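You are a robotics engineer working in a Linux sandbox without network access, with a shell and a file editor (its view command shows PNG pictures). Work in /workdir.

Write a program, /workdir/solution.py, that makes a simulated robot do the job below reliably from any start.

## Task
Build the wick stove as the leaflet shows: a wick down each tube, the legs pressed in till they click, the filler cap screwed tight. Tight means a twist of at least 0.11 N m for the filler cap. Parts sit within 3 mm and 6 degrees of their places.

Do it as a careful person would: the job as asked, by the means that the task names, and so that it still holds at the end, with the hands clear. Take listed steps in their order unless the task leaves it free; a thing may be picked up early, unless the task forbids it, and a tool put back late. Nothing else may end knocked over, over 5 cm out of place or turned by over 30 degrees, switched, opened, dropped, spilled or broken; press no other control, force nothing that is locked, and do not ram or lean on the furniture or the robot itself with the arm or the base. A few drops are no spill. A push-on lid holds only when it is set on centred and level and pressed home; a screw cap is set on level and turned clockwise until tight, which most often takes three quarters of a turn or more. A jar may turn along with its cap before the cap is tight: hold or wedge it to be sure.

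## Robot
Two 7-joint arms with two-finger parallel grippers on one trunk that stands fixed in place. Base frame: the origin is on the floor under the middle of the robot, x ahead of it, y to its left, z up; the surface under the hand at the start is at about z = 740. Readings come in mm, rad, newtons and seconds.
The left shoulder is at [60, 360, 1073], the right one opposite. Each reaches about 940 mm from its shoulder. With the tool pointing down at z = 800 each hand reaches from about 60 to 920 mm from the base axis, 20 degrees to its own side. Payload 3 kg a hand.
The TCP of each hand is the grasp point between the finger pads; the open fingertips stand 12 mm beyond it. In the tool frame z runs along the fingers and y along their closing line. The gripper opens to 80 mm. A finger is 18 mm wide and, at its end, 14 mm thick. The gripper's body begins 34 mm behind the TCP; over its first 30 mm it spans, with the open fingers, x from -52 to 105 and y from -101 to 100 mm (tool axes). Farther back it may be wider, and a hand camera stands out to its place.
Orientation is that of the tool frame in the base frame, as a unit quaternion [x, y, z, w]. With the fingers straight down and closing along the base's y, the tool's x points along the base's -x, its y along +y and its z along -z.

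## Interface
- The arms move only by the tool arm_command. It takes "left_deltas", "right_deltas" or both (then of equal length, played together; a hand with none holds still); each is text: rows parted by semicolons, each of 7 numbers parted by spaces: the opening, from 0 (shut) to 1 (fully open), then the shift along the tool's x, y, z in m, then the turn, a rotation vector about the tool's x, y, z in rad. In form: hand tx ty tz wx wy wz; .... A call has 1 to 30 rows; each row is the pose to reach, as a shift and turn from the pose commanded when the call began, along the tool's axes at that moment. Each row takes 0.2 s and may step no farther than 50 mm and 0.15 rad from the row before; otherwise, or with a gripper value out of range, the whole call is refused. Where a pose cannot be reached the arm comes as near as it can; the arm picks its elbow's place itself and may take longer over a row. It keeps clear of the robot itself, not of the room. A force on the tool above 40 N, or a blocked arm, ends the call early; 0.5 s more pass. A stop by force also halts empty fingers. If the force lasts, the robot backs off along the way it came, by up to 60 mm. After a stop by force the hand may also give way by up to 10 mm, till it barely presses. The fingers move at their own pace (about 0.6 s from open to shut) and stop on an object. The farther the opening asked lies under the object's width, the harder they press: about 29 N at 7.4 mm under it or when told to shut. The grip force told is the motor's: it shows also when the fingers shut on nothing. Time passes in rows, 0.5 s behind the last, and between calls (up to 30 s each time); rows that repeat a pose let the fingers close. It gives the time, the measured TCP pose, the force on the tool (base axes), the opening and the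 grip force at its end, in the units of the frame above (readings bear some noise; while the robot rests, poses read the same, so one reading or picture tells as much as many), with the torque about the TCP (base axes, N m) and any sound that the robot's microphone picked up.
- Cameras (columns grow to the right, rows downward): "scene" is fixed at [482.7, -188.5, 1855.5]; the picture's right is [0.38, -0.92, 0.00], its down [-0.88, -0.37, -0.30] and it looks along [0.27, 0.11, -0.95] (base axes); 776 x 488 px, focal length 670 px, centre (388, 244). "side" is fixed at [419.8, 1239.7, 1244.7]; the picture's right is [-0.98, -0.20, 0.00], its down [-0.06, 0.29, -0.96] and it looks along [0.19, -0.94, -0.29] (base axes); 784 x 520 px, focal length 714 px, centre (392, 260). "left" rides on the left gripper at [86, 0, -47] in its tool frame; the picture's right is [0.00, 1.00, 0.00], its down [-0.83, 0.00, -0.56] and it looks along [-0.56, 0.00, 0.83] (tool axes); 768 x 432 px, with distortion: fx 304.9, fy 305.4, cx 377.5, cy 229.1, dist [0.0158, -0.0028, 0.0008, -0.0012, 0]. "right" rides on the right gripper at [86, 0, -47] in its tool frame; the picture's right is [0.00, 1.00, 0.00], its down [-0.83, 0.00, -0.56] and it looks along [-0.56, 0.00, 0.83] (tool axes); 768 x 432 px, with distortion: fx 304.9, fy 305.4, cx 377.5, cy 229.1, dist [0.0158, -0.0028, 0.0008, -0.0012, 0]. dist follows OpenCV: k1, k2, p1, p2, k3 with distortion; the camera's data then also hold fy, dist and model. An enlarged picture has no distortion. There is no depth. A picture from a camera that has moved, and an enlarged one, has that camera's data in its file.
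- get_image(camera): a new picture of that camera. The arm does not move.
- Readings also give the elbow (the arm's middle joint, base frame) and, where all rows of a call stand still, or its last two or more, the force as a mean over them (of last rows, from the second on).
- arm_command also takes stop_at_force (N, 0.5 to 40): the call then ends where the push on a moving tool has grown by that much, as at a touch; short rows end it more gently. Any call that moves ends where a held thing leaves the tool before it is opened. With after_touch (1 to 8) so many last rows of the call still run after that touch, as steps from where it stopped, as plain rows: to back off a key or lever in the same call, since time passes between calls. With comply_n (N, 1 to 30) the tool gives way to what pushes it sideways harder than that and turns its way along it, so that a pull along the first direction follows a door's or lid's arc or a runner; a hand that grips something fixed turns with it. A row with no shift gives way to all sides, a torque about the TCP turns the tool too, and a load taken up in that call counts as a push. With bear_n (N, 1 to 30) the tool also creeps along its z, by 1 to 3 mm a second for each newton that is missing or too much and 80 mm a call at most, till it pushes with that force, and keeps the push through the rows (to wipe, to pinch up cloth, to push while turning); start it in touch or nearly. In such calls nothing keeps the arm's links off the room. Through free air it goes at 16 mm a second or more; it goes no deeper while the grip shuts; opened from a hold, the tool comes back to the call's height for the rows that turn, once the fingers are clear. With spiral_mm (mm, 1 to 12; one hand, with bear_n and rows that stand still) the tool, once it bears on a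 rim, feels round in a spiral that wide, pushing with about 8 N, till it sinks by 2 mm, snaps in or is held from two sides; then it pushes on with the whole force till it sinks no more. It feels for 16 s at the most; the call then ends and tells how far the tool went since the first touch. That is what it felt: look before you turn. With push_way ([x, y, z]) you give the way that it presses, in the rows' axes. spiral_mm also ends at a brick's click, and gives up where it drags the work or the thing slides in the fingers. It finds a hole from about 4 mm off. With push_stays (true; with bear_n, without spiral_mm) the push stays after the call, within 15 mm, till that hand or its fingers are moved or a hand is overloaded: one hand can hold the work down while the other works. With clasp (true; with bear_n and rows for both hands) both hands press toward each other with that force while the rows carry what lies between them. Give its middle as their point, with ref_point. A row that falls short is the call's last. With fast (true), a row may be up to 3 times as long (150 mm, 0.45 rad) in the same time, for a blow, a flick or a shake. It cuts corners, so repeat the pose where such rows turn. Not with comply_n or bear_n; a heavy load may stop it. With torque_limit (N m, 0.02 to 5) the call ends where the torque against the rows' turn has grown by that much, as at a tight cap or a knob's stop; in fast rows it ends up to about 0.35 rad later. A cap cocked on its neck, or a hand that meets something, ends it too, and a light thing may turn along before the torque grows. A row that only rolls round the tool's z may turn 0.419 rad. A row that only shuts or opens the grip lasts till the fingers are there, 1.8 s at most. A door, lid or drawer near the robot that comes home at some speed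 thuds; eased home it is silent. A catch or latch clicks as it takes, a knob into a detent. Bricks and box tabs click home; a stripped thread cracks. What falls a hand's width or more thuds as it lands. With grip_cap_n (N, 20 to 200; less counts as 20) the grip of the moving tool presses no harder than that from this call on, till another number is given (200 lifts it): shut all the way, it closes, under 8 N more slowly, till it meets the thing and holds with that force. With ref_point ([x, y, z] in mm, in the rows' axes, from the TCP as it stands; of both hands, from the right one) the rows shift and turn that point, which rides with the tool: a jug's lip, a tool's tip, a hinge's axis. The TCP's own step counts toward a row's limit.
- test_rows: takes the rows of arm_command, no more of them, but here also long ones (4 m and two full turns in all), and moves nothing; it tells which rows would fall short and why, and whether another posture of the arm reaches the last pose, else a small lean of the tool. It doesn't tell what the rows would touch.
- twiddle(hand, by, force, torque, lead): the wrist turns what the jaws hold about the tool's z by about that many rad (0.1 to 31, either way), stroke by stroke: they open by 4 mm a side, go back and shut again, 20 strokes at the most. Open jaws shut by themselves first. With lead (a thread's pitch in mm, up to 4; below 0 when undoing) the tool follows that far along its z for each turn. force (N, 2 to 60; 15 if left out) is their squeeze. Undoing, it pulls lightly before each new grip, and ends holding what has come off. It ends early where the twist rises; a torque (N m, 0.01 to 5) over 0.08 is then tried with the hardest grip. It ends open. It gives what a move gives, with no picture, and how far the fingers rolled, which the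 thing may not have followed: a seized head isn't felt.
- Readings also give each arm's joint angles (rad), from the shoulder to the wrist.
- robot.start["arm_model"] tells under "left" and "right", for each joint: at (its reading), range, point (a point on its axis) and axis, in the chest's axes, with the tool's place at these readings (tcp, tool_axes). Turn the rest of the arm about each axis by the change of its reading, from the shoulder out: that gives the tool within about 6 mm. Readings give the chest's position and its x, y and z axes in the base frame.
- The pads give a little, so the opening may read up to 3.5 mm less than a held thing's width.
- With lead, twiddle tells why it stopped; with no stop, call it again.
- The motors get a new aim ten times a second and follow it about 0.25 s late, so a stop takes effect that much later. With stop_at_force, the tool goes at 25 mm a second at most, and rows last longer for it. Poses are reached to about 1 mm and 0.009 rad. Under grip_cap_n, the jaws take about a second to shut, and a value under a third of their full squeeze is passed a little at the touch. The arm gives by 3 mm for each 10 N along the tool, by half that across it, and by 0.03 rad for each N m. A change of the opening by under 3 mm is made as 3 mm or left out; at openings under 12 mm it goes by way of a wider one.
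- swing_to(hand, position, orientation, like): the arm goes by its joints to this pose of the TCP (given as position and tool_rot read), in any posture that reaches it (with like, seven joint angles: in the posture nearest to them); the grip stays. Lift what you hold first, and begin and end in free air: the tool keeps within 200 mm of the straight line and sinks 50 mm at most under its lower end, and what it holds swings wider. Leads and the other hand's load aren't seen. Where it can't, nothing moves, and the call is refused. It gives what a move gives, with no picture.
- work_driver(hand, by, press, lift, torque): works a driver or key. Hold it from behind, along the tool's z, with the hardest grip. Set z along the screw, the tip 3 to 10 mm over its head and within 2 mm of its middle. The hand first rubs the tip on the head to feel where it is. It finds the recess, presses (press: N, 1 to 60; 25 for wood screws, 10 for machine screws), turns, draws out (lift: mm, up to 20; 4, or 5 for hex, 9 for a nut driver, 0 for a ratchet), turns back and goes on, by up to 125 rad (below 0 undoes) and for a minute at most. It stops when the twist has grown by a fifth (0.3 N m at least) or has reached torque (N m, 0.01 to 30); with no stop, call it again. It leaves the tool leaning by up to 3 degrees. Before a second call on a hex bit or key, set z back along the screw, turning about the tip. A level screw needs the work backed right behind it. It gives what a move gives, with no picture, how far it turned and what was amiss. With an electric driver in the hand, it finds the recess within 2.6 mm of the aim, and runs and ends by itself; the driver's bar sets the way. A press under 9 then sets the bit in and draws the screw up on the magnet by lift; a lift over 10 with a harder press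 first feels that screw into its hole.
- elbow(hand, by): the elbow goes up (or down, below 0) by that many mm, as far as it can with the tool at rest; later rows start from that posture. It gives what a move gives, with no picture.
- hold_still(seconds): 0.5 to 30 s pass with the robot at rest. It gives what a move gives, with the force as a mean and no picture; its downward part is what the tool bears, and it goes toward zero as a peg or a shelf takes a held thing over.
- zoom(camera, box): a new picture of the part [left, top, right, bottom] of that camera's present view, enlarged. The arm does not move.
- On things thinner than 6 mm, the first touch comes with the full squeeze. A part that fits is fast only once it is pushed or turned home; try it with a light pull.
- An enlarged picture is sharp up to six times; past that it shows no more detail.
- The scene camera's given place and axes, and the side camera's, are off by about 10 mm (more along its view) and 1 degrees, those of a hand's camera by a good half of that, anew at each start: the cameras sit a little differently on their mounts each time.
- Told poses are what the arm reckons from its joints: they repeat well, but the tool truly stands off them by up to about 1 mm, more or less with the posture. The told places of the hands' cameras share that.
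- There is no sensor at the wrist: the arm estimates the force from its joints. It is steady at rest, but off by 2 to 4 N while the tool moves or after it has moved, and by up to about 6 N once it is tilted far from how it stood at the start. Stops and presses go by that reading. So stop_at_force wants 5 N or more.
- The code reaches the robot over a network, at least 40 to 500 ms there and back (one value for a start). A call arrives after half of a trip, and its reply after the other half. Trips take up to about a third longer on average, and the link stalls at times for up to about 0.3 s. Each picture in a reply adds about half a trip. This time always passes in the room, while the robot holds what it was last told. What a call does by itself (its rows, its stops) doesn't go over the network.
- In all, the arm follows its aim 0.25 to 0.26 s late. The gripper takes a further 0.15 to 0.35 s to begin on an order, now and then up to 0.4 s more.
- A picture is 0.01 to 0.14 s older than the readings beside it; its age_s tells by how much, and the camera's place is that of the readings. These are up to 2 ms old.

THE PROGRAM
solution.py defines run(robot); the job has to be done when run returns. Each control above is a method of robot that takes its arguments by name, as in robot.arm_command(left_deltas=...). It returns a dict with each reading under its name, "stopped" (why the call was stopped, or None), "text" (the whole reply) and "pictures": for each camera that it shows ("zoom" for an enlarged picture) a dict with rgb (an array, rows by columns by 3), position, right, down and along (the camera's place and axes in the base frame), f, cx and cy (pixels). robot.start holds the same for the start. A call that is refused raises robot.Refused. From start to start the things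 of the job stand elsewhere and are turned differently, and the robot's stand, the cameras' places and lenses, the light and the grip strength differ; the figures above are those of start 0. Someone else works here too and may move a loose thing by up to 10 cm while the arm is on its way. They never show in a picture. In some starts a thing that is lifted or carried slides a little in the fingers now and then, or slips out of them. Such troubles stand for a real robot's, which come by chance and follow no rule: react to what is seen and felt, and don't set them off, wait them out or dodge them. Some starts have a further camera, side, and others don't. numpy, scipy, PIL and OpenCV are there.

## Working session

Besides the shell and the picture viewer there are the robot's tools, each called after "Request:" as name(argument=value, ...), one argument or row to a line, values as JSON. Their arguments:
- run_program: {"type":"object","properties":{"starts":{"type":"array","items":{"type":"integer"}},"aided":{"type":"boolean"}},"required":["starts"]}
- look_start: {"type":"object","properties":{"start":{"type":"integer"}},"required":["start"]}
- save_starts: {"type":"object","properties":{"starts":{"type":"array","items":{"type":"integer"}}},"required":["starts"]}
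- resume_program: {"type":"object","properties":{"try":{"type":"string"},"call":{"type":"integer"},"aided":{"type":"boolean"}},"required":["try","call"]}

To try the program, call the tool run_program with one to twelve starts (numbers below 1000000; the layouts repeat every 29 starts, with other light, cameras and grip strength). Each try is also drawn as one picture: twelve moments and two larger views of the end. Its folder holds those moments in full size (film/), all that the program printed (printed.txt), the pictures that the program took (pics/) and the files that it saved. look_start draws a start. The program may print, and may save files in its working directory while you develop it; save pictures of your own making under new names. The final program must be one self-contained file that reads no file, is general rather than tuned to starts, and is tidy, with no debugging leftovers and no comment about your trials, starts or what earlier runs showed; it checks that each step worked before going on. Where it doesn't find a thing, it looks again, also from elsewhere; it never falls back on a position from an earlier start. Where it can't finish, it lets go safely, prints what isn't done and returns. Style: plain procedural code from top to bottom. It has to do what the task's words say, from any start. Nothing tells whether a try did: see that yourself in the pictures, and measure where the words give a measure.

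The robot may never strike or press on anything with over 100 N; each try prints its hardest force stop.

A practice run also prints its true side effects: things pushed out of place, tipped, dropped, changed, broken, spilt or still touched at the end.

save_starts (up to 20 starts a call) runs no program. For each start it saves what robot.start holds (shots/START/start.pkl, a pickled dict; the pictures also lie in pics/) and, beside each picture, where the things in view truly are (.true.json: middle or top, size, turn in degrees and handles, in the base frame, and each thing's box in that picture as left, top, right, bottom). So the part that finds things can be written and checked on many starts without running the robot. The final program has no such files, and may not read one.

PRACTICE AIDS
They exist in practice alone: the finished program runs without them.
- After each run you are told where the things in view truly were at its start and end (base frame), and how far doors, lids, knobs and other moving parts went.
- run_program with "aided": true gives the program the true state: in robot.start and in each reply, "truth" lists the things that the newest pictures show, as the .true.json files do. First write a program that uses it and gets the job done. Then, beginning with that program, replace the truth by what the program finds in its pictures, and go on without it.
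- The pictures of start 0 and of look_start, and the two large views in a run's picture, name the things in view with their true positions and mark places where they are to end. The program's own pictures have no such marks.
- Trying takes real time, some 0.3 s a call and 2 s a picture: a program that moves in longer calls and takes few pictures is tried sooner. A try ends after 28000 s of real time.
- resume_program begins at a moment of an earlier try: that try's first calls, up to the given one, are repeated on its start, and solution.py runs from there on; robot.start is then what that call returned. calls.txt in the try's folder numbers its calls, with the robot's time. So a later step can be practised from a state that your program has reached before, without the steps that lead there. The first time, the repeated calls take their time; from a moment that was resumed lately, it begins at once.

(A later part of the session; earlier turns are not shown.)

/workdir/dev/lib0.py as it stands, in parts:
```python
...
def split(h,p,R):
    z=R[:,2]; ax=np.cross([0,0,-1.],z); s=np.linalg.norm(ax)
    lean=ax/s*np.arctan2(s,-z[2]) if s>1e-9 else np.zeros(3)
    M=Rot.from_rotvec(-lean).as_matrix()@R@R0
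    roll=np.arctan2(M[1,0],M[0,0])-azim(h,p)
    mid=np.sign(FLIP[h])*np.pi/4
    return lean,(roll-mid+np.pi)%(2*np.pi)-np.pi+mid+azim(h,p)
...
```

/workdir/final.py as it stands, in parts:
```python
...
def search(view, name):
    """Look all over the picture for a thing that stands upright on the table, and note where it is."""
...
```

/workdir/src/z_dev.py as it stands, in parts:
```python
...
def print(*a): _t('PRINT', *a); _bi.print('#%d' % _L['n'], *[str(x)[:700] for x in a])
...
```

Request:
run_program(
  starts=[94,93,91,66,59,41,95,123],
  aided=true,
)

```text
start 94: the program ran to its end; ended at 4859 s after 3518 calls; force stops 0; side effects: none; picture: runs/029_start94/film.png
truly, at the start (base frame, mm): stove tank middle [824.0, 74.0, 792.0], turned -97.0 degrees; cotton wick middle [646.0, 381.0, 777.0], turned -95.0 degrees; cotton wick middle [686.0, 378.0, 777.0], turned -95.0 degrees; cotton wick middle [642.0, 341.0, 777.0], turned -95.0 degrees; cotton wick middle [682.0, 338.0, 777.0], turned -95.0 degrees; cotton wick middle [639.0, 301.0, 777.0], turned -95.0 degrees; cotton wick middle [679.0, 298.0, 777.0], turned -95.0 degrees; small burner sleeve middle [766.0, 355.0, 776.0], turned 164.0 degrees; large burner sleeve middle [911.0, 340.0, 775.0], turned -120.0 degrees; pan ring middle [815.0, -239.0, 755.0], turned 64.0 degrees; filler cap middle [621.0, 138.0, 751.0], turned 159.0 degrees; stove leg middle [617.0, -16.0, 811.0], turned -91.0 degrees; stove leg middle [616.0, -61.0, 811.0], turned -91.0 degrees; stove leg middle [615.0, -106.0, 811.0], turned -91.0 degrees; leg block middle [616.0, -61.0, 755.0], turned -91.0 degrees
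truly, at the end (base frame, mm): stove tank middle [803.0, 0.0, 792.0], turned -79.0 degrees; cotton wick middle [646.0, 381.0, 777.0], turned -95.0 degrees; cotton wick middle [686.0, 378.0, 777.0], turned -95.0 degrees; cotton wick middle [642.0, 341.0, 777.0], turned -95.0 degrees; cotton wick middle [682.0, 338.0, 777.0], turned -95.0 degrees; cotton wick middle [639.0, 301.0, 777.0], turned -95.0 degrees; cotton wick middle [679.0, 298.0, 777.0], turned -95.0 degrees; small burner sleeve middle [766.0, 355.0, 776.0], turned 164.0 degrees; large burner sleeve middle [911.0, 340.0, 775.0], turned -120.0 degrees; pan ring middle [815.0, -239.0, 755.0], turned 64.0 degrees; filler cap middle [708.0, -19.0, 823.0], turned 135.0 degrees; stove leg middle [613.0, -13.0, 812.0], turned -92.0 degrees; stove leg middle [616.0, -61.0, 811.0], turned -91.0 degrees; stove leg middle [615.0, -106.0, 811.0], turned -91.0 degrees; wick block middle [662.0, 339.0, 753.0], turned -95.0 degrees; leg block middle [616.0, -61.0, 755.0], turned -91.0 degrees
#343 the cap is not home
#631 the cap is not home
#926 the cap is not home
#1216 the cap is not home
#1503 the cap is not home
#1791 the cap is not home
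#2078 the cap is not home
#2366 the cap is not home
#2654 the cap is not home
#2941 the cap is not home
#3229 the cap is not home
#3516 the cap is not home
#3518 Not done: cap, wick 1, wick 2, wick 3, wick 4, wick 5, wick 6, small sleeve, large sleeve, leg 1, leg 2, leg 3, ring
#3518 cpu 29 s, 44 views

start 93: the program ran to its end; ended at 654 s after 434 calls; force stops 0; side effects: none; picture: runs/029_start93/film.png
truly, at the start (base frame, mm): stove tank middle [779.0, 65.0, 792.0], turned -92.0 degrees; cotton wick middle [574.0, 328.0, 777.0], turned -93.0 degrees; cotton wick middle [614.0, 325.0, 777.0], turned -93.0 degrees; cotton wick middle [571.0, 288.0, 777.0], turned -93.0 degrees; cotton wick middle [611.0, 285.0, 777.0], turned -93.0 degrees; cotton wick middle [569.0, 248.0, 777.0], turned -93.0 degrees; cotton wick middle [609.0, 245.0, 777.0], turned -93.0 degrees; small burner sleeve middle [898.0, 300.0, 776.0], turned 144.0 degrees; large burner sleeve middle [771.0, 416.0, 775.0], turned -8.0 degrees; pan ring middle [808.0, -213.0, 755.0], turned 5.0 degrees; filler cap middle [547.0, -161.0, 751.0], turned 5.0 degrees; stove leg middle [612.0, -136.0, 811.0], turned -88.0 degrees; stove leg middle [613.0, -181.0, 811.0], turned -88.0 degrees; stove leg middle [615.0, -226.0, 811.0], turned -88.0 degrees; wick block middle [591.0, 287.0, 753.0], turned -93.0 degrees; leg block middle [613.0, -181.0, 755.0], turned -88.0 degrees
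truly, at the end (base frame, mm): stove tank middle [707.0, 25.0, 792.0], turned -109.0 degrees; cotton wick middle [747.0, 32.0, 821.0], turned -89.0 degrees; cotton wick middle [695.0, -14.0, 821.0], turned -89.0 degrees; cotton wick middle [667.0, 16.0, 821.0], turned -86.0 degrees; cotton wick middle [735.0, -7.0, 821.0], turned -91.0 degrees; cotton wick middle [680.0, 55.0, 821.0], turned -83.0 degrees; cotton wick middle [720.0, 64.0, 821.0], turned -91.0 degrees; small burner sleeve middle [708.0, 24.0, 871.0], turned 139.0 degrees; large burner sleeve middle [708.0, 25.0, 870.0], turned -5.0 degrees; pan ring middle [707.0, 26.0, 924.0], turned 11.0 degrees; filler cap middle [616.0, 56.0, 823.0], turned -150.0 degrees; stove leg middle [636.0, -38.0, 856.0], turned -20.0 degrees; stove leg middle [797.0, -6.0, 856.0], turned -90.0 degrees; stove leg middle [689.0, 118.0, 856.0], turned -90.0 degrees; wick block middle [591.0, 287.0, 753.0], turned -93.0 degrees; leg block middle [613.0, -181.0, 755.0], turned -88.0 degrees
#434 The stove is built.
#434 cpu 29 s, 92 views

start 91: the program ran to its end; ended at 544 s after 342 calls; force stops 0; side effects: none; picture: runs/029_start91/film.png
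truly, at the start (base frame, mm): stove tank middle [795.0, -43.0, 792.0], turned -18.0 degrees; cotton wick middle [632.0, 245.0, 777.0], turned -63.0 degrees; cotton wick middle [668.0, 264.0, 777.0], turned -63.0 degrees; cotton wick middle [651.0, 210.0, 777.0], turned -63.0 degrees; cotton wick middle [686.0, 228.0, 777.0], turned -63.0 degrees; cotton wick middle [669.0, 174.0, 777.0], turned -63.0 degrees; cotton wick middle [705.0, 193.0, 777.0], turned -63.0 degrees; small burner sleeve middle [771.0, 405.0, 776.0], turned 21.0 degrees; large burner sleeve middle [910.0, 224.0, 775.0], turned -103.0 degrees; pan ring middle [817.0, -448.0, 755.0], turned 3.0 degrees; filler cap middle [576.0, 36.0, 751.0], turned 41.0 degrees; stove leg middle [648.0, -281.0, 811.0], turned -113.0 degrees; stove leg middle [630.0, -322.0, 811.0], turned -113.0 degrees; stove leg middle [612.0, -364.0, 811.0], turned -113.0 degrees; leg block middle [630.0, -322.0, 755.0], turned -113.0 degrees; wick block middle [668.0, 219.0, 753.0], turned -63.0 degrees
truly, at the end (base frame, mm): stove tank middle [698.0, -100.0, 792.0], turned -8.0 degrees; cotton wick middle [684.0, -62.0, 821.0], turned -56.0 degrees; cotton wick middle [724.0, -67.0, 821.0], turned -60.0 degrees; cotton wick middle [658.0, -93.0, 821.0], turned -56.0 degrees; cotton wick middle [673.0, -132.0, 821.0], turned -63.0 degrees; cotton wick middle [714.0, -138.0, 821.0], turned -128.0 degrees; cotton wick middle [739.0, -106.0, 821.0], turned -98.0 degrees; small burner sleeve middle [699.0, -99.0, 871.0], turned 13.0 degrees; large burner sleeve middle [699.0, -100.0, 870.0], turned -128.0 degrees; pan ring middle [699.0, -98.0, 924.0], turned -9.0 degrees; filler cap middle [684.0, -196.0, 822.0],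 turned -49.0 degrees; stove leg middle [712.0, -6.0, 856.0], turned 170.0 degrees; stove leg middle [773.0, -159.0, 856.0], turned -148.0 degrees; stove leg middle [610.0, -135.0, 856.0], turned 10.0 degrees; leg block middle [630.0, -322.0, 755.0], turned -113.0 degrees; wick block middle [668.0, 219.0, 753.0], turned -63.0 degrees
#342 The stove is built.
#342 cpu 31 s, 90 views

start 66: the program ran to its end; ended at 688 s after 415 calls; force stops 0; side effects: none; picture: runs/029_start66/film.png
truly, at the start (base frame, mm): stove tank middle [796.0, 69.0, 792.0], turned -98.0 degrees; cotton wick middle [698.0, 342.0, 777.0], turned -94.0 degrees; cotton wick middle [737.0, 339.0, 777.0], turned -94.0 degrees; cotton wick middle [695.0, 302.0, 777.0], turned -94.0 degrees; cotton wick middle [735.0, 299.0, 777.0], turned -94.0 degrees; cotton wick middle [692.0, 262.0, 777.0], turned -94.0 degrees; cotton wick middle [732.0, 260.0, 777.0], turned -94.0 degrees; small burner sleeve middle [703.0, 449.0, 776.0], turned 174.0 degrees; large burner sleeve middle [942.0, 330.0, 775.0], turned 179.0 degrees; pan ring middle [827.0, -246.0, 755.0], turned -55.0 degrees; filler cap middle [592.0, 357.0, 751.0], turned -98.0 degrees; stove leg middle [611.0, -186.0, 811.0], turned -92.0 degrees; stove leg middle [609.0, -231.0, 811.0], turned -92.0 degrees; stove leg middle [608.0, -276.0, 811.0], turned -92.0 degrees; leg block middle [609.0, -231.0, 755.0], turned -92.0 degrees; wick block middle [715.0, 301.0, 753.0], turned -94.0 degrees
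truly, at the end (base frame, mm): stove tank middle [718.0, 26.0, 792.0], turned -117.0 degrees; cotton wick middle [759.0, 28.0, 821.0], turned -97.0 degrees; cotton wick middle [699.0, -10.0, 821.0], turned -97.0 degrees; cotton wick middle [741.0, -8.0, 821.0], turned -95.0 degrees; cotton wick middle [676.0, 23.0, 821.0], turned -101.0 degrees; cotton wick middle [695.0, 60.0, 821.0], turned -95.0 degrees; cotton wick middle [736.0, 63.0, 821.0], turned -100.0 degrees; small burner sleeve middle [718.0, 26.0, 871.0], turned 173.0 degrees; large burner sleeve middle [718.0, 25.0, 870.0], turned 180.0 degrees; pan ring middle [718.0, 28.0, 924.0], turned 3.0 degrees; filler cap middle [631.0, 69.0, 822.0], turned -90.0 degrees; stove leg middle [712.0, 121.0, 856.0], turned -96.0 degrees; stove leg middle [802.0, -17.0, 856.0], turned 173.0 degrees; stove leg middle [638.0, -26.0, 856.0], turned 22.0 degrees; leg block middle [609.0, -232.0, 755.0], turned -92.0 degrees; wick block middle [714.0, 301.0, 753.0], turned -94.0 degrees
#50 the cap slipped out of the left hand
#415 The stove is built.
#415 cpu 58 s, 101 views

start 59: the program ran to its end; ended at 708 s after 400 calls; force stops 0; side effects: none; picture: runs/029_start59/film.png
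truly, at the start (base frame, mm): stove tank middle [793.0, -55.0, 792.0], turned -92.0 degrees; cotton wick middle [631.0, 194.0, 777.0], turned -76.0 degrees; cotton wick middle [669.0, 204.0, 777.0], turned -76.0 degrees; cotton wick middle [640.0, 156.0, 777.0], turned -76.0 degrees; cotton wick middle [679.0, 165.0, 777.0], turned -76.0 degrees; cotton wick middle [650.0, 117.0, 777.0], turned -76.0 degrees; cotton wick middle [689.0, 126.0, 777.0], turned -76.0 degrees; small burner sleeve middle [659.0, 377.0, 776.0], turned 88.0 degrees; large burner sleeve middle [797.0, 173.0, 775.0], turned -81.0 degrees; pan ring middle [797.0, -365.0, 755.0], turned -73.0 degrees; filler cap middle [602.0, 32.0, 751.0], turned -156.0 degrees; stove leg middle [604.0, -275.0, 811.0], turned -83.0 degrees; stove leg middle [610.0, -320.0, 811.0], turned -83.0 degrees; stove leg middle [615.0, -365.0, 811.0], turned -83.0 degrees; leg block middle [610.0, -320.0, 755.0], turned -83.0 degrees; wick block middle [660.0, 160.0, 753.0], turned -76.0 degrees
truly, at the end (base frame, mm): stove tank middle [693.0, -105.0, 792.0], turned -75.0 degrees; cotton wick middle [682.0, -66.0, 821.0], turned -72.0 degrees; cotton wick middle [653.0, -95.0, 821.0], turned -71.0 degrees; cotton wick middle [721.0, -76.0, 821.0], turned -75.0 degrees; cotton wick middle [664.0, -135.0, 821.0], turned -171.0 degrees; cotton wick middle [704.0, -144.0, 821.0], turned -68.0 degrees; cotton wick middle [732.0, -116.0, 821.0], turned -75.0 degrees; small burner sleeve middle [692.0, -106.0, 871.0], turned 89.0 degrees; large burner sleeve middle [692.0, -106.0, 870.0], turned -77.0 degrees; pan ring middle [695.0, -104.0, 924.0], turned -75.0 degrees; filler cap middle [599.0, -131.0, 823.0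], turned 131.0 degrees; stove leg middle [625.0, -38.0, 856.0], turned -84.0 degrees; stove leg middle [785.0, -80.0, 856.0], turned -14.0 degrees; stove leg middle [669.0, -197.0, 856.0], turned -163.0 degrees; leg block middle [610.0, -320.0, 755.0], turned -83.0 degrees; wick block middle [659.0, 160.0, 753.0], turned -76.0 degrees
#230 the wick 5 slipped out of the left hand
#400 The stove is built.
#400 cpu 47 s, 100 views

start 41: the program ran to its end; ended at 626 s after 387 calls; force stops 0; side effects: none; picture: runs/029_start41/film.png
truly, at the start (base frame, mm): stove tank middle [701.0, 100.0, 792.0], turned 180.0 degrees; cotton wick middle [654.0, 390.0, 777.0], turned -83.0 degrees; cotton wick middle [694.0, 395.0, 777.0], turned -83.0 degrees; cotton wick middle [659.0, 350.0, 777.0], turned -83.0 degrees; cotton wick middle [699.0, 355.0, 777.0], turned -83.0 degrees; cotton wick middle [663.0, 311.0, 777.0], turned -83.0 degrees; cotton wick middle [703.0, 315.0, 777.0], turned -83.0 degrees; small burner sleeve middle [733.0, 467.0, 776.0], turned 84.0 degrees; large burner sleeve middle [896.0, 334.0, 775.0], turned -82.0 degrees; pan ring middle [804.0, -222.0, 755.0], turned -61.0 degrees; filler cap middle [581.0, 322.0, 751.0], turned -103.0 degrees; stove leg middle [593.0, -118.0, 811.0], turned -95.0 degrees; stove leg middle [589.0, -162.0, 811.0], turned -95.0 degrees; stove leg middle [585.0, -207.0, 811.0], turned -95.0 degrees; leg block middle [589.0, -162.0, 755.0], turned -95.0 degrees; wick block middle [679.0, 353.0, 753.0], turned -83.0 degrees
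truly, at the end (base frame, mm): stove tank middle [690.0, 61.0, 792.0], turned 133.0 degrees; cotton wick middle [702.0, 101.0, 821.0], turned -88.0 degrees; cotton wick middle [662.0, 92.0, 821.0], turned -85.0 degrees; cotton wick middle [719.0, 32.0, 821.0], turned -85.0 degrees; cotton wick middle [650.0, 52.0, 821.0], turned -85.0 degrees; cotton wick middle [678.0, 22.0, 821.0], turned -86.0 degrees; cotton wick middle [730.0, 70.0, 821.0], turned -85.0 degrees; small burner sleeve middle [690.0, 61.0, 871.0], turned 81.0 degrees; large burner sleeve middle [690.0, 62.0, 870.0], turned -78.0 degrees; pan ring middle [690.0, 64.0, 924.0], turned 13.0 degrees; filler cap middle [761.0, 128.0, 822.0], turned 136.0 degrees; stove leg middle [669.0, 154.0, 856.0], turned -68.0 degrees; stove leg middle [781.0, 34.0, 856.0], turned -137.0 degrees; stove leg middle [620.0, -3.0, 856.0], turned 22.0 degrees; wick block middle [678.0, 353.0, 753.0], turned -84.0 degrees; leg block middle [589.0, -162.0, 755.0], turned -95.0 degrees
#387 The stove is built.
#387 cpu 28 s, 89 views

start 95: the program ran to its end; ended at 756 s after 428 calls; force stops 0; side effects: none; picture: runs/029_start95/film.png
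truly, at the start (base frame, mm): stove tank middle [796.0, 69.0, 792.0], turned -98.0 degrees; cotton wick middle [698.0, 342.0, 777.0], turned -94.0 degrees; cotton wick middle [737.0, 339.0, 777.0], turned -94.0 degrees; cotton wick middle [695.0, 302.0, 777.0], turned -94.0 degrees; cotton wick middle [735.0, 299.0, 777.0], turned -94.0 degrees; cotton wick middle [692.0, 262.0, 777.0], turned -94.0 degrees; cotton wick middle [732.0, 260.0, 777.0], turned -94.0 degrees; small burner sleeve middle [703.0, 449.0, 776.0], turned 174.0 degrees; large burner sleeve middle [942.0, 330.0, 775.0], turned 179.0 degrees; pan ring middle [827.0, -246.0, 755.0], turned -55.0 degrees; filler cap middle [592.0, 357.0, 751.0], turned -98.0 degrees; stove leg middle [611.0, -186.0, 811.0], turned -92.0 degrees; stove leg middle [609.0, -231.0, 811.0], turned -92.0 degrees; stove leg middle [608.0, -276.0, 811.0], turned -92.0 degrees; leg block middle [609.0, -231.0, 755.0], turned -92.0 degrees; wick block middle [715.0, 301.0, 753.0], turned -94.0 degrees
truly, at the end (base frame, mm): stove tank middle [716.0, 23.0, 792.0], turned -117.0 degrees; cotton wick middle [757.0, 25.0, 821.0], turned -96.0 degrees; cotton wick middle [697.0, -13.0, 821.0], turned -97.0 degrees; cotton wick middle [675.0, 21.0, 821.0], turned -95.0 degrees; cotton wick middle [738.0, -11.0, 821.0], turned -101.0 degrees; cotton wick middle [694.0, 58.0, 821.0], turned -99.0 degrees; cotton wick middle [734.0, 59.0, 821.0], turned -95.0 degrees; small burner sleeve middle [716.0, 24.0, 871.0], turned 149.0 degrees; large burner sleeve middle [716.0, 22.0, 870.0], turned 179.0 degrees; pan ring middle [715.0, 26.0, 924.0], turned 3.0 degrees; filler cap middle [629.0, 67.0, 823.0], turned 97.0 degrees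; stove leg middle [710.0, 118.0, 856.0], turned -96.0 degrees; stove leg middle [801.0, -19.0, 856.0], turned -26.0 degrees; stove leg middle [636.0, -29.0, 856.0], turned 14.0 degrees; leg block middle [609.0, -231.0, 755.0], turned -92.0 degrees; wick block middle [715.0, 301.0, 753.0], turned -94.0 degrees
#428 The stove is built.
#428 cpu 37 s, 92 views

start 123: the program ran to its end; ended at 624 s after 390 calls; force stops 0; side effects: none; picture: runs/029_start123/film.png
truly, at the start (base frame, mm): stove tank middle [824.0, 74.0, 792.0], turned -97.0 degrees; cotton wick middle [646.0, 381.0, 777.0], turned -95.0 degrees; cotton wick middle [686.0, 378.0, 777.0], turned -95.0 degrees; cotton wick middle [642.0, 341.0, 777.0], turned -95.0 degrees; cotton wick middle [682.0, 338.0, 777.0], turned -95.0 degrees; cotton wick middle [639.0, 301.0, 777.0], turned -95.0 degrees; cotton wick middle [679.0, 298.0, 777.0], turned -95.0 degrees; small burner sleeve middle [766.0, 355.0, 776.0], turned 164.0 degrees; large burner sleeve middle [911.0, 340.0, 775.0], turned -120.0 degrees; pan ring middle [815.0, -239.0, 755.0], turned 64.0 degrees; filler cap middle [621.0, 138.0, 751.0], turned 159.0 degrees; stove leg middle [617.0, -16.0, 811.0], turned -91.0 degrees; stove leg middle [616.0, -61.0, 811.0], turned -91.0 degrees; stove leg middle [615.0, -106.0, 811.0], turned -91.0 degrees; leg block middle [616.0, -61.0, 755.0], turned -91.0 degrees; wick block middle [662.0, 339.0, 753.0], turned -95.0 degrees
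truly, at the end (base frame, mm): stove tank middle [783.0, 32.0, 792.0], turned -60.0 degrees; cotton wick middle [825.0, 32.0, 821.0], turned -95.0 degrees; cotton wick middle [804.0, -3.0, 821.0], turned -94.0 degrees; cotton wick middle [762.0, -3.0, 821.0], turned -164.0 degrees; cotton wick middle [805.0, 68.0, 821.0], turned -91.0 degrees; cotton wick middle [742.0, 33.0, 821.0], turned -85.0 degrees; cotton wick middle [763.0, 67.0, 821.0], turned -95.0 degrees; small burner sleeve middle [783.0, 32.0, 871.0], turned 167.0 degrees; large burner sleeve middle [784.0, 32.0, 870.0], turned -124.0 degrees; pan ring middle [784.0, 30.0, 924.0], turned 180.0 degrees; filler cap middle [699.0, -16.0, 823.0], turned 177.0 degrees; stove leg middle [866.0, 79.0, 856.0], turned -79.0 degrees; stove leg middle [783.0, -63.0, 856.0], turned -84.0 degrees; stove leg middle [702.0, 80.0, 856.0], turned -90.0 degrees; wick block middle [663.0, 340.0, 753.0], turned -95.0 degrees; leg block middle [616.0, -61.0, 755.0], turned -91.0 degrees
#390 The stove is built.
#390 cpu 33 s, 92 views
```

```bash
cd /workdir && cat > tools/caps.py <<'E'
import glob,re,sys,pickle
for f in sorted(glob.glob('/workdir/runs/%s*/trace.txt'%sys.argv[1])):
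    L=open(f).read().split('\n')
    idx=[i for i,l in enumerate(L) if re.search(r'\d (\w+/)*screw_cap [lr] ',l)]
    if not idx: continue
    s=' '.join(re.search(r'row (\d+)',L[i]).group(1) if 'STOP' in L[i] else '.' for i in idx)
    pre=[l for l in L[:idx[0]] if 'settle tank' in l][-1]; post=[l for l in L[idx[-1]:] if 'settle tank' in l][:1]
    g=re.search(r' g ([\d.]+)',L[idx[-1]]).group(1); g0=re.search(r' g ([\d.]+)',L[idx[0]]).group(1)
    gw=[re.search(r' g ([\d.]+)',l).group(1) for l in L[idx[-1]:] if 'pick/move' in l][:1]
    at=lambda l: re.search(r'at (\[[^]]*\])',l).group(1)
    print(f.split('/')[-2],s,'|',g0,g,gw,at(pre),at(post[0]) if post else None)
E
python tools/caps.py 029; python tools/odd.py 029 2>&1 | grep -v "settle" | head -30
```

```text
029_start123 . . . 4 . . . . . . . . . . 4 3 7 3 2 3 3 2 | 22.1 20.5 ['42.2'] [783.0, 33.0, 792.0] [783.0, 32.0, 792.0]
029_start41 . 11 . 12 3 4 3 3 3 6 . . 8 6 2 3 2 2 2 2 4 2 4 3 3 | 20.1 20.1 ['20.1'] [690.0, 60.0, 792.0] [690.0, 61.0, 792.0]
029_start59 . 3 . . . . . . 11 2 3 3 3 2 3 3 2 2 3 2 3 3 | 22.5 19.3 ['42.1'] [693.0, -105.0, 792.0] [693.0, -105.0, 792.0]
029_start66 . 3 8 11 . . . 3 . 7 . 2 3 3 2 3 3 3 3 3 3 3 3 3 | 22.7 19.9 ['42.0'] [718.0, 28.0, 792.0] [718.0, 26.0, 792.0]
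029_start91 . . . . 9 2 12 . . . 3 3 3 | 20.9 17.2 ['38.8'] [697.0, -99.0, 792.0] [697.0, -99.0, 792.0]
029_start93 . 10 5 . 4 3 3 4 . 3 3 3 . 2 . . 2 2 3 2 2 2 3 2 2 2 2 2 2 2 2 2 2 3 | 21.4 18.2 ['40.7'] [707.0, 26.0, 792.0] [707.0, 25.0, 792.0]
029_start94 . . . . 9 7 4 4 . 10 10 2 2 2 2 2 2 2 2 2 2 2 2 2 2 2 2 2 2 2 2 2 2 2 2 2 2 2 2 2 2 2 2 2 2 2 2 2 2 2 2 2 2 2 2 2 2 2 2 2 2 2 2 2 2 2 2 2 2 2 2 2 2 2 2 2 2 2 2 2 2 2 2 2 2 2 2 2 2 2 2 2 2 2 2 2 2 2 2 2 2 2 2 2 2 2 2 2 2 2 2 2 2 2 2 2 2 2 2 2 2 2 2 2 2 2 2 2 2 2 2 2 2 2 2 2 2 2 2 2 2 3 2 2 3 3 3 3 3 3 3 3 3 3 3 2 3 3 3 3 3 3 3 3 2 3 3 3 3 3 3 3 3 2 3 3 3 3 3 3 3 3 3 3 3 2 3 2 3 2 3 7 2 2 2 3 4 2 3 3 2 4 2 3 3 2 3 7 3 3 2 2 3 3 3 2 3 3 2 3 3 3 3 3 2 3 3 3 3 3 3 2 3 4 3 3 2 2 3 3 3 3 3 2 2 3 3 2 3 3 3 2 3 4 3 2 3 2 3 3 2 3 3 2 2 4 2 3 2 3 2 2 2 3 3 3 3 2 2 3 2 2 2 2 2 2 2 2 2 2 2 2 2 2 2 2 2 2 2 2 2 2 2 2 2 2 2 2 2 2 2 2 2 2 2 2 2 2 2 2 2 2 2 2 2 2 2 2 2 2 2 2 2 2 2 2 2 2 2 2 2 2 2 2 2 2 2 2 2 2 2 2 2 2 2 2 2 2 2 2 2 2 2 2 2 2 2 2 2 2 2 2 2 2 2 2 2 2 2 2 2 2 2 2 2 2 2 2 2 2 2 2 2 2 2 2 2 2 2 2 2 2 2 2 2 2 2 2 2 2 2 2 2 2 2 2 2 2 2 2 2 2 2 2 2 2 2 2 2 2 2 2 2 2 2 2 2 2 2 2 2 2 2 2 2 2 2 2 2 2 2 2 2 2 2 2 2 2 2 2 2 2 2 2 2 2 2 2 2 2 2 2 2 2 2 2 2 2 2 2 2 2 2 2 2 2 2 2 2 2 2 2 2 2 2 2 2 2 2 2 2 2 2 2 2 2 2 2 2 2 2 2 2 2 2 2 2 2 2 2 2 2 2 2 2 2 2 2 2 2 2 2 2 2 2 2 2 2 2 2 2 2 2 2 2 2 2 2 2 2 2 2 2 2 2 2 2 2 2 2 2 2 2 2 2 2 2 2 2 2 2 2 2 2 2 2 2 2 2 2 2 2 2 2 2 2 2 2 2 2 2 2 2 2 2 2 2 2 2 2 2 2 2 2 2 2 2 2 2 2 2 2 2 2 2 2 2 2 2 2 2 2 2 2 2 2 2 2 2 2 2 2 2 2 2 2 2 2 2 2 2 2 2 2 2 2 2 2 2 2 2 2 2 2 2 2 2 2 2 2 2 2 2 2 2 2 2 2 2 2 2 2 2 2 2 2 2 2 2 2 2 2 2 2 2 2 2 2 2 2 2 2 2 2 2 2 2 2 2 2 2 2 2 2 2 2 2 2 2 2 2 2 2 2 2 2 2 2 2 2 2 2 2 2 2 2 2 2 2 2 2 2 2 2 2 2 2 2 2 2 2 2 2 2 2 2 2 2 2 2 2 2 2 2 2 2 2 2 2 2 2 2 2 2 2 2 2 2 2 2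 2 2 2 2 2 2 2 2 2 2 2 2 2 2 2 2 2 2 2 2 2 2 2 2 2 2 2 2 2 2 2 2 2 2 2 2 2 2 2 2 2 2 2 2 2 2 2 2 2 2 2 2 2 2 2 2 2 2 2 2 2 2 2 2 2 2 2 2 2 2 | 17.4 17.3 [] [786.0, 34.0, 792.0] [803.0, 1.0, 792.0]
029_start95 . . 9 . . . 9 . 7 3 6 2 2 2 2 2 2 2 2 2 2 2 2 2 2 2 2 2 2 2 2 2 2 | 20.1 19.8 ['32.7'] [718.0, 28.0, 792.0] [716.0, 23.0, 792.0]
   225 wick 4/10 set_in/feel [763  -3 881] F[0 0 0] w7.6 stop
   338 542.3 measure_held leg 2 0.0 at [616.0, -61.0, 988.0] tilt 0 true-est [-0.4, 0.4, 0.1] tilt 0 0s
029_start41: 
029_start59: 230 wick 5/10 pick/move [648 117 826] F[ 0 -2  0] w0.0 slip
029_start66: 50 cap/0 pick/rise/move [593 357 904] F[-1  0  1] w10.5 thud
   233 415.7 measure_held wick 3 0.0 at [736.0, 302.0, 921.0] tilt 1 true-est [-1.8, -2.1, -2.7] tilt 0 0s
   235 392.5 measure_held small sleeve 0.0 at [772.0, 406.0, 907.0] tilt 3 true-est [1.2, 0.4, 0.6] tilt 3 0s
029_start95: 
```

```bash
cd /workdir && ls && wc -l src/*.py && cat src/h_job.py
```

```text
__pycache__
build.sh
dev
final.py
pics
runs
shots
solution.py
src
src_v1
src_v2
start0
tmp
tools
   93 src/a_geom.py
   85 src/b_model.py
  122 src/c_world.py
  176 src/d_arm.py
  307 src/e_sight.py
  147 src/f_look.py
  234 src/g_plan.py
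  318 src/h_job.py
   68 src/z_dev.py
 1550 total


# ---------------------------------------------------------------- handling parts

def grasp(robot, hand, name, grip, handle=None):
    """Close the fingers on a thing. Tell False, with nothing held, if it turns out to have been moved."""
    part, stand = handle or PARTS[kind(name)], name if things[name][0] == 'room' else things[name][0]
    aims[:] = [where(name) @ grip]
    way = where(name)[:3, 2] * -np.sign(grip[2, 2]) if name == 'large sleeve' else UP
    back = frame(way * ((outline(name) - aims[0][:3, 3]) @ way + 24).max())
    make_way(robot, hand)
    travel(robot, hand, aloft(hand, back @ where(name) @ grip), part['opening'])
    if not look(robot, hand, stand):
        return False
    move(robot, hand, back @ where(name) @ grip, 15)
    if stand != 'tank' and not look(robot, hand, stand):
        return False
    feel(robot, hand, where(name) @ grip, 8)
    if apart(where(hand), where(name) @ grip) < 4 and abs(set_jaws(robot, hand, 0) - part['width']) < 2.5:
        return True
    set_jaws(robot, hand, part['opening'])
    move(robot, hand, back @ where(hand), 10)
    if name != 'tank':
        lose(name)
    raise Trouble(f'the fingers did not get hold of the {name}')


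def drag(robot, name):
    """Slide a part that the fingers cannot get round into the open, with the shut fingertips."""
    choice = next(filter(None, (plan_drag(name, shift) for shift in ways_out(name)[:30])), None)
    if not choice:
        raise Trouble(f'no hand gets at the {name}')
    hand, pose, shifts = choice
    aims[:] = [pose]
    make_way(robot, hand)
    travel(robot, hand, raised(pose, 30), 1)
    feel(robot, hand, raised(pose, -6), 6)
    note(name, frame(shifts[-1] - shifts[0]) @ where(name), 'nowhere')
    command(robot, hand, frame(shifts) @ where(hand), stop_at_force=20)
    rise(robot, hand)


def hand_over(robot, giver, name, grip):
    """Hold a part out to the other hand, which takes it with this grip."""
    taker, part = other_hand(giver), PARTS[kind(name)]
    tilt = -10 - np.degrees(np.arccos(-things[name][1][2, 2])) / 2.25
    travel(robot, giver, tool_pose((620, 0, TABLE + 400), SIDES[giver] * np.pi / 2, tilt))
    measure_held(robot, giver, name)
    goals, points = where(name) @ turns(name) @ grip, hand_points(part['opening'])
    gaps = [cdist(apply(where(giver), points), apply(goal, points)).min() for goal in goals]
    goal = goals[np.argmax(np.minimum(gaps, 20) - abs(lean_and_swivel(taker, goals)[1] - 220) / 30)]
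    travel(robot, taker, goal @ upright(z=-130), part['opening'])
    move(robot, taker, goal @ upright(z=-50), 15)
    feel(robot, taker, goal)
    if apart(where(taker), goal) < 4 and abs(set_jaws(robot, taker, 0) - part['width']) < 2.5:
        note(name, where(name), taker)
    idle = other_hand(things[name][0])
    set_jaws(robot, idle, part['opening'])
    move(robot, idle, where(idle) @ upright(z=-130), 15)
    park(robot, idle)
    if idle == taker:
        raise Trouble(f'the {taker} hand did not get hold of the {name}')


def pick(robot, name):
    """Lift a part. Give the hand that has it, and the holder and places that its grip suits."""
    for _ in range(6):
        choice = plan(name)
        if not choice:
            make_room(robot, name)
            raise Trouble(f'the {name} was too cramped to grip')
        hand, grip, next_grip, holder, places = choice
        if grasp(robot, hand, name, grip):
            note(name, where(name), hand)
            heard.clear()
            move(robot, hand, raised(where(hand), 30), 10)
            rise(robot, hand)
            if next_grip is not None:
                hand_over(robot, hand, name, next_grip)
            measure_held(robot, things[name][0], name)
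            return things[name][0], holder, places
    raise Trouble(f'the {name} does not stay put')


def set_in(robot, hand, name, holder, places):
    """Lower the held part into the handiest of these places, trying a little to each side if it catches."""
    part, misses = PARTS[kind(name)], 0
    for _ in range(8):
        goals = where(holder) @ places @ inverse(things[name][1])
        costs = pose_costs(hand, raised(goals, 2), obstacle_maps(name), part['opening'])
        if costs.min() == np.inf:
            raise Trouble(f'the place for the {name} is out of reach')
        best = np.argmin(costs - 10 * (angle_between(goals, where(hand)) < 0.08))
        aims[:] = [goals[best]]
        travel(robot, hand, raised(goals[best], part['entry'] + 35))
        if measure_held(robot, hand, name) and (holder == 'room' or look(robot, hand, holder)):
            nudge = upright(*polar(0.8 * np.sqrt(misses), 137.5 * misses))
            goal = nudge @ where(holder) @ places[best] @ inverse(things[name][1])
            move(robot, hand, raised(goal, part['entry'] + 8), 8)
            feel(robot, hand, raised(goal, -3))
            if where(hand)[2, 3] < goal[2, 3] + part['slack'] or 'snap' in heard or holder == 'room':
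                return places[best]
            misses += 1
    raise Trouble(f'the {name} does not go in')


def let_go(robot, hand, name):
    set_jaws(robot, hand, PARTS[kind(name)]['opening'])
    rise(robot, hand)


def leave(robot, hand, name, holder, place):
    """Let go of a part that has been set in. One set down leaning on the table has to be looked for again."""
    things[name] = 'nowhere' if holder == 'room' and place[2, 2] < 0.99 else holder, place
    if kind(name) == 'leg' and holder == 'tank':
        press(robot, hand)
    let_go(robot, hand, name)


def press(robot, hand):
    """Push the held leg down, harder each time, until it clicks."""
    for force in (15, 22, 30, 36):
        if 'snap' not in heard:
            feel(robot, hand, raised(where(hand), -0.7 * force), force)


def grasp_on_tank(robot, name, choices):
    """Take hold of a part on the tank. The choices, the best first, are grips and how far they must be free to roll."""
    for grips, sweep in choices * 4:
        poses, maps, opening = where(name) @ grips, obstacle_maps(name), PARTS[kind(name)]['width'] + 9
        rolls = upright(yaw=np.linspace(0, sweep, 5))
        costs = {hand: sum(pose_costs(hand, poses @ roll, maps, opening) for roll in rolls)
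                 + apart(where(hand), poses) / 20 for hand in SIDES}
        hand = min(SIDES, key=lambda side: costs[side].min())
        if costs[hand].min() < np.inf and grasp(robot, hand, name, grips[costs[hand].argmin()]):
            return hand, sweep
    raise Trouble(f'no hand gets at the {name} on the tank')


def click_leg(robot, name):
    """Press a leg that stands in its socket, unless it has clicked already. Tell whether it has clicked now."""
    if 'snap' not in heard:
        hand, _ = grasp_on_tank(robot, name, [(combined(ALL_ROUND, PARTS['leg']['grips'][:3]), 0)])
        press(robot, hand)
        let_go(robot, hand, name)
    return 'snap' in heard


def cap_grips(sweep):
    """Grips from which the fingers can roll by sweep without coming between the cap and the burner's rim."""
    headings = np.linspace(np.pi / 4, sweep - np.pi / 4, 7)
    return combined(ALL_ROUND[::18], tool_pose((0, 0, 19), headings, 0)), sweep


def screw_cap(robot):
    """Turn the cap clockwise, farther than its thread is long. Tell whether three more strokes then stall at 0.18 N m.

    The grip is light, so that the pads slip on the tight cap before the tank turns along.
    """
    things['cap'] = 'tank', raised(PARTS['cap']['seats'][0], PARTS['cap']['above'])
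    hand, sweep = grasp_on_tank(robot, 'cap', [cap_grips(sweep) for sweep in (np.pi / 2, 0.9, 0.5)])
    angles = np.linspace(0, sweep, 2 + int(sweep / 0.135))[1:]
    start, turned, stalls, lead = where(hand), 0, 0, 3 / (2 * np.pi)
    for _ in range(70):
        set_jaws(robot, hand, 0, 20)
        before = where(hand)
        stopped = command(robot, hand, raised(before, -angles * lead) @ upright(yaw=angles), torque_limit=0.18)
        turn = yaw_of(inverse(before) @ where(hand))
        turned += turn
        if stopped and turn < 0.4 and turned * lead > PARTS['cap']['above'] + 1:
            stalls += 1
        set_jaws(robot, hand, 40)
        if stalls == 3 or turned > 30:
            break
        move(robot, hand, raised(start, -min(2.5, turned * lead)))
    rise(robot, hand)
    return stalls == 3


def slide_tank(robot, spot):
    """Slide and turn the tank toward a spot. Tell False if no hand can."""
    slide = plan_slide(spot, BOSS)
    if not slide and apart(spot, where('tank')) > 30:
        slide = plan_slide(spot, SOCKET)
    if slide:
        hand, handle, grip, track = slide
        if grasp(robot, hand, 'tank', grip, handle):
            command(robot, hand, track @ grip)
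            moved = where(hand) @ inverse(grip)
            note('tank', upright(*moved[:2, 3], TABLE, yaw_of(moved)))
            set_jaws(robot, hand, handle['opening'])
            rise(robot, hand)
            look(robot, hand, 'tank')
    return bool(slide)


def bring_tank_near(robot):
    """Get every open seat within easy reach. The more there is on the tank, the less readily it is moved."""
    for _ in range(6):
        if stretch(where('tank')) < 10 + 3 * len(held_by('tank')):
            return
        spot = tank_spots()[0]
        if stretch(where('tank')) < stretch(spot) + 15 or not slide_tank(robot, spot):
            return


def make_room(robot, name):
    """Free a part that the fingers cannot get round: take the tank away from it, or else slide it into the open."""
    spots, distance = tank_spots(), length((middle(name) - middle('tank'))[:2])
    spots = spots[length(spots[:, :2, 3] - middle(name)[:2]) > distance + 50]
    if not (120 < distance < 175 and len(spots) and slide_tank(robot, spots[0])):
        drag(robot, name)
    lose(name)


# ---------------------------------------------------------------- the job

def survey(robot):
    """Find the tank, calibrate the cameras on it, and find whatever else is missing and may stand on the table."""
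    find(robot, ['tank'])
    if 'tank' not in known():
        raise Trouble('the tank is nowhere to be seen')
    for hand in SIDES:
        if hand not in mounts:
            calibrate(robot, hand)
    find(robot, [name for name in held_by('nowhere') if where(name)[2, 3] < TABLE + 2 and where(name)[2, 2] > 0.99])


def nearest(name, holder, places):
    places = combined(places, alike(name))
    poses = where(holder) @ places
    return places[np.argmin(length(middle(name, poses) - middle(name)) + angle_between(poses, where(name)))]


def recover(robot, name):
    """Find a part that is not where it was thought to be. It may have dropped into its seat or back into its block."""
    if things[name][0] != 'nowhere':
        raise Trouble(f'the {things[name][0]} is nowhere to be seen')
    seats = raised(nearest(name, 'tank', free_seats(name)), (0, 3, 6) if name == 'cap' else [0])
    if length(middle(name)[:2] - middle(name, where('tank') @ seats[0])[:2]) < 15 and sits(robot, name, seats):
        return
    homes = [('tank', free_seats(name))] + ([free_holes(name)] if kind(name) in BLOCKS else [])
    holes = np.vstack([where(holder) @ places for holder, places in homes])
    find_fallen(robot, name, combined(holes, raised(np.eye(4), range(0, 45, 4))))
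    for holder, places in homes:
        if off_place(name, holder, nearest(name, holder, places)) < 2.5:
            things[name] = holder, nearest(name, holder, places)


def fit_part(robot, name):
    """Take a part to its seat and make sure of it. Tell False if it could only be set down better for now."""
    if name not in known():
        recover(robot, name)
    if things[name][0] != 'tank':
        if where(name)[2, 2] > 0.9:
            bring_tank_near(robot)
        hand, holder, places = pick(robot, name)
        leave(robot, hand, name, holder, set_in(robot, hand, name, holder, places))
        if holder != 'tank':
            return False
    fast = screw_cap(robot) if name == 'cap' else name not in LEGS or click_leg(robot, name)
    if not (sits(robot, name, [nearest(name, 'tank', free_seats(name))]) and fast):
        raise Trouble(f'the {name} is not home')
    return True


def set_aside(robot, hand, name):
    """Put a held part down out of the way; failing that, lower it until it touches."""
    for holder, places in list(destinations(name))[1:]:
        try:
            if held_by(hand):
                leave(robot, hand, name, holder, set_in(robot, hand, name, holder, places))
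        except (Trouble, robot.Refused) as trouble:
            print(trouble)
    if held_by(hand):
        feel(robot, hand, raised(where(hand), TABLE - 3 - outline(name)[:, 2].min()))
        lose(name)
        let_go(robot, hand, name)


def free_hands(robot):
    for hand in SIDES:
        for name in held_by(hand):
            set_aside(robot, hand, name)
        if not openings[hand]:
            set_jaws(robot, hand, min(80, readings[hand + '_width'] + 12))
        rise(robot, hand)


def run(robot):
    for record in (mounts, heard, aims, shunned):
        record.clear()
    readings.update(robot.start)
    openings.update(left=80, right=80)
    things.update({name: ('nowhere', upright(700, 0, TABLE)) for name in SHAPES if name not in BLOCKS})
    things.update({name: ('wick block', upright(x, y, 6)) for name, (x, y) in zip(WICKS, WICK_HOLES)})
    things.update({name: ('leg block', upright(x, y, 6)) for name, (x, y) in zip(LEGS, LEG_HOLES)})
    todo, tries = list(ORDER), dict.fromkeys(ORDER, 0)
    while todo and tries[todo[0]] < 12:
        tries[todo[0]] += 1
        try:
            free_hands(robot)
            survey(robot)
            if fit_part(robot, todo[0]):
                tries[todo.pop(0)] = 0
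                shunned.clear()
        except Exception as trouble:
            # Whatever went wrong, the step is begun afresh. The sleeves stand loose, so they are checked again too.
            print(trouble)
            shunned.extend(aims)
            todo = [name for name in ORDER if name in todo or name.endswith('sleeve')]
    try:
        free_hands(robot)
        for hand in SIDES:
            park(robot, hand)
    except (Trouble, robot.Refused) as trouble:
        print(trouble)
    print('Not done: ' + ', '.join(todo) if todo else 'The stove is built.')
```

```bash
cd /workdir && cat tools/caps.py; cat tools/ed.py; cat build.sh; python tools/caps.py 029 | cut -c1-900
```

```text
import glob,re,sys,pickle
for f in sorted(glob.glob('/workdir/runs/%s*/trace.txt'%sys.argv[1])):
    L=open(f).read().split('\n')
    idx=[i for i,l in enumerate(L) if re.search(r'\d (\w+/)*screw_cap [lr] ',l)]
    if not idx: continue
    s=' '.join(re.search(r'row (\d+)',L[i]).group(1) if 'STOP' in L[i] else '.' for i in idx)
    pre=[l for l in L[:idx[0]] if 'settle tank' in l][-1]; post=[l for l in L[idx[-1]:] if 'settle tank' in l][:1]
    g=re.search(r' g ([\d.]+)',L[idx[-1]]).group(1); g0=re.search(r' g ([\d.]+)',L[idx[0]]).group(1)
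    gw=[re.search(r' g ([\d.]+)',l).group(1) for l in L[idx[-1]:] if 'pick/move' in l][:1]
    at=lambda l: re.search(r'at (\[[^]]*\])',l).group(1)
    print(f.split('/')[-2],s,'|',g0,g,gw,at(pre),at(post[0]) if post else None)
def sub(f, a, b):
    f = '/workdir/src/' + f if '/' not in f else f
    s = open(f).read(); assert s.count(a) == 1, (f, a, s.count(a)); open(f, 'w').write(s.replace(a, b))
def swap(f, name, new):
    """replace a top-level function"""
    import re
    f = '/workdir/src/' + f if '/' not in f else f; s = open(f).read()
    m = re.search(r'^def %s\(.*?(?=\n\n\n|\n\Z)' % name, s, re.S | re.M); assert m, name
    open(f, 'w').write(s[:m.start()] + new.strip('\n') + s[m.end():])
cd /workdir; cat src/[a-y]_*.py > final.py; if [ "$1" = final ]; then cp final.py solution.py; else cat final.py src/z_dev.py $1 > solution.py; fi; python -m py_compile solution.py; wc -l final.py
029_start123 . . . 4 . . . . . . . . . . 4 3 7 3 2 3 3 2 | 22.1 20.5 ['42.2'] [783.0, 33.0, 792.0] [783.0, 32.0, 792.0]
029_start41 . 11 . 12 3 4 3 3 3 6 . . 8 6 2 3 2 2 2 2 4 2 4 3 3 | 20.1 20.1 ['20.1'] [690.0, 60.0, 792.0] [690.0, 61.0, 792.0]
029_start59 . 3 . . . . . . 11 2 3 3 3 2 3 3 2 2 3 2 3 3 | 22.5 19.3 ['42.1'] [693.0, -105.0, 792.0] [693.0, -105.0, 792.0]
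029_start66 . 3 8 11 . . . 3 . 7 . 2 3 3 2 3 3 3 3 3 3 3 3 3 | 22.7 19.9 ['42.0'] [718.0, 28.0, 792.0] [718.0, 26.0, 792.0]
029_start91 . . . . 9 2 12 . . . 3 3 3 | 20.9 17.2 ['38.8'] [697.0, -99.0, 792.0] [697.0, -99.0, 792.0]
029_start93 . 10 5 . 4 3 3 4 . 3 3 3 . 2 . . 2 2 3 2 2 2 3 2 2 2 2 2 2 2 2 2 2 3 | 21.4 18.2 ['40.7'] [707.0, 26.0, 792.0] [707.0, 25.0, 792.0]
029_start94 . . . . 9 7 4 4 . 10 10 2 2 2 2 2 2 2 2 2 2 2 2 2 2 2 2 2 2 2 2 2 2 2 2 2 2 2 2 2 2 2 2 2 2 2 2 2 2 2 2 2 2 2 2 2 2 2 2 2 2 2 2 2 2 2 2 2 2 2 2 2 2 2 2 2 2 2 2 2 2 2 2 2 2 2 2 2 2 2 2 2 2 2 2 2 2 2 2 2 2 2 2 2 2 2 2 2 2 2 2 2 2 2 2 2 2 2 2 2 2 2 2 2 2 2 2 2 2 2 2 2 2 2 2 2 2 2 2 2 2 3 2 2 3 3 3 3 3 3 3 3 3 3 3 2 3 3 3 3 3 3 3 3 2 3 3 3 3 3 3 3 3 2 3 3 3 3 3 3 3 3 3 3 3 2 3 2 3 2 3 7 2 2 2 3 4 2 3 3 2 4 2 3 3 2 3 7 3 3 2 2 3 3 3 2 3 3 2 3 3 3 3 3 2 3 3 3 3 3 3 2 3 4 3 3 2 2 3 3 3 3 3 2 2 3 3 2 3 3 3 2 3 4 3 2 3 2 3 3 2 3 3 2 2 4 2 3 2 3 2 2 2 3 3 3 3 2 2 3 2 2 2 2 2 2 2 2 2 2 2 2 2 2 2 2 2 2 2 2 2 2 2 2 2 2 2 2 2 2 2 2 2 2 2 2 2 2 2 2 2 2 2 2 2 2 2 2 2 2 2 2 2 2 2 2 2 2 2 2 2 2 2 2 2 2 2 2 2 2 2 2 2 2 2 2 2 2 2 2 2 2 2 2 2 2 2 2 2 2 2 2 2 2 2 2 2 2 2 2 2 2 2 2 2 2 2 2 2 2 2 2 2 2 2 2 2 2 2 2 2 2 2 2 2 2 2 2 2 2 2 2 2 2 2 2 2 2 2 2 2 2 2 2 2 2 2 2 2 2 2 2 2 2 2 2 2 2 2 2 2 2 2 
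029_start95 . . 9 . . . 9 . 7 3 6 2 2 2 2 2 2 2 2 2 2 2 2 2 2 2 2 2 2 2 2 2 2 | 20.1 19.8 ['32.7'] [718.0, 28.0, 792.0] [716.0, 23.0, 792.0]
```

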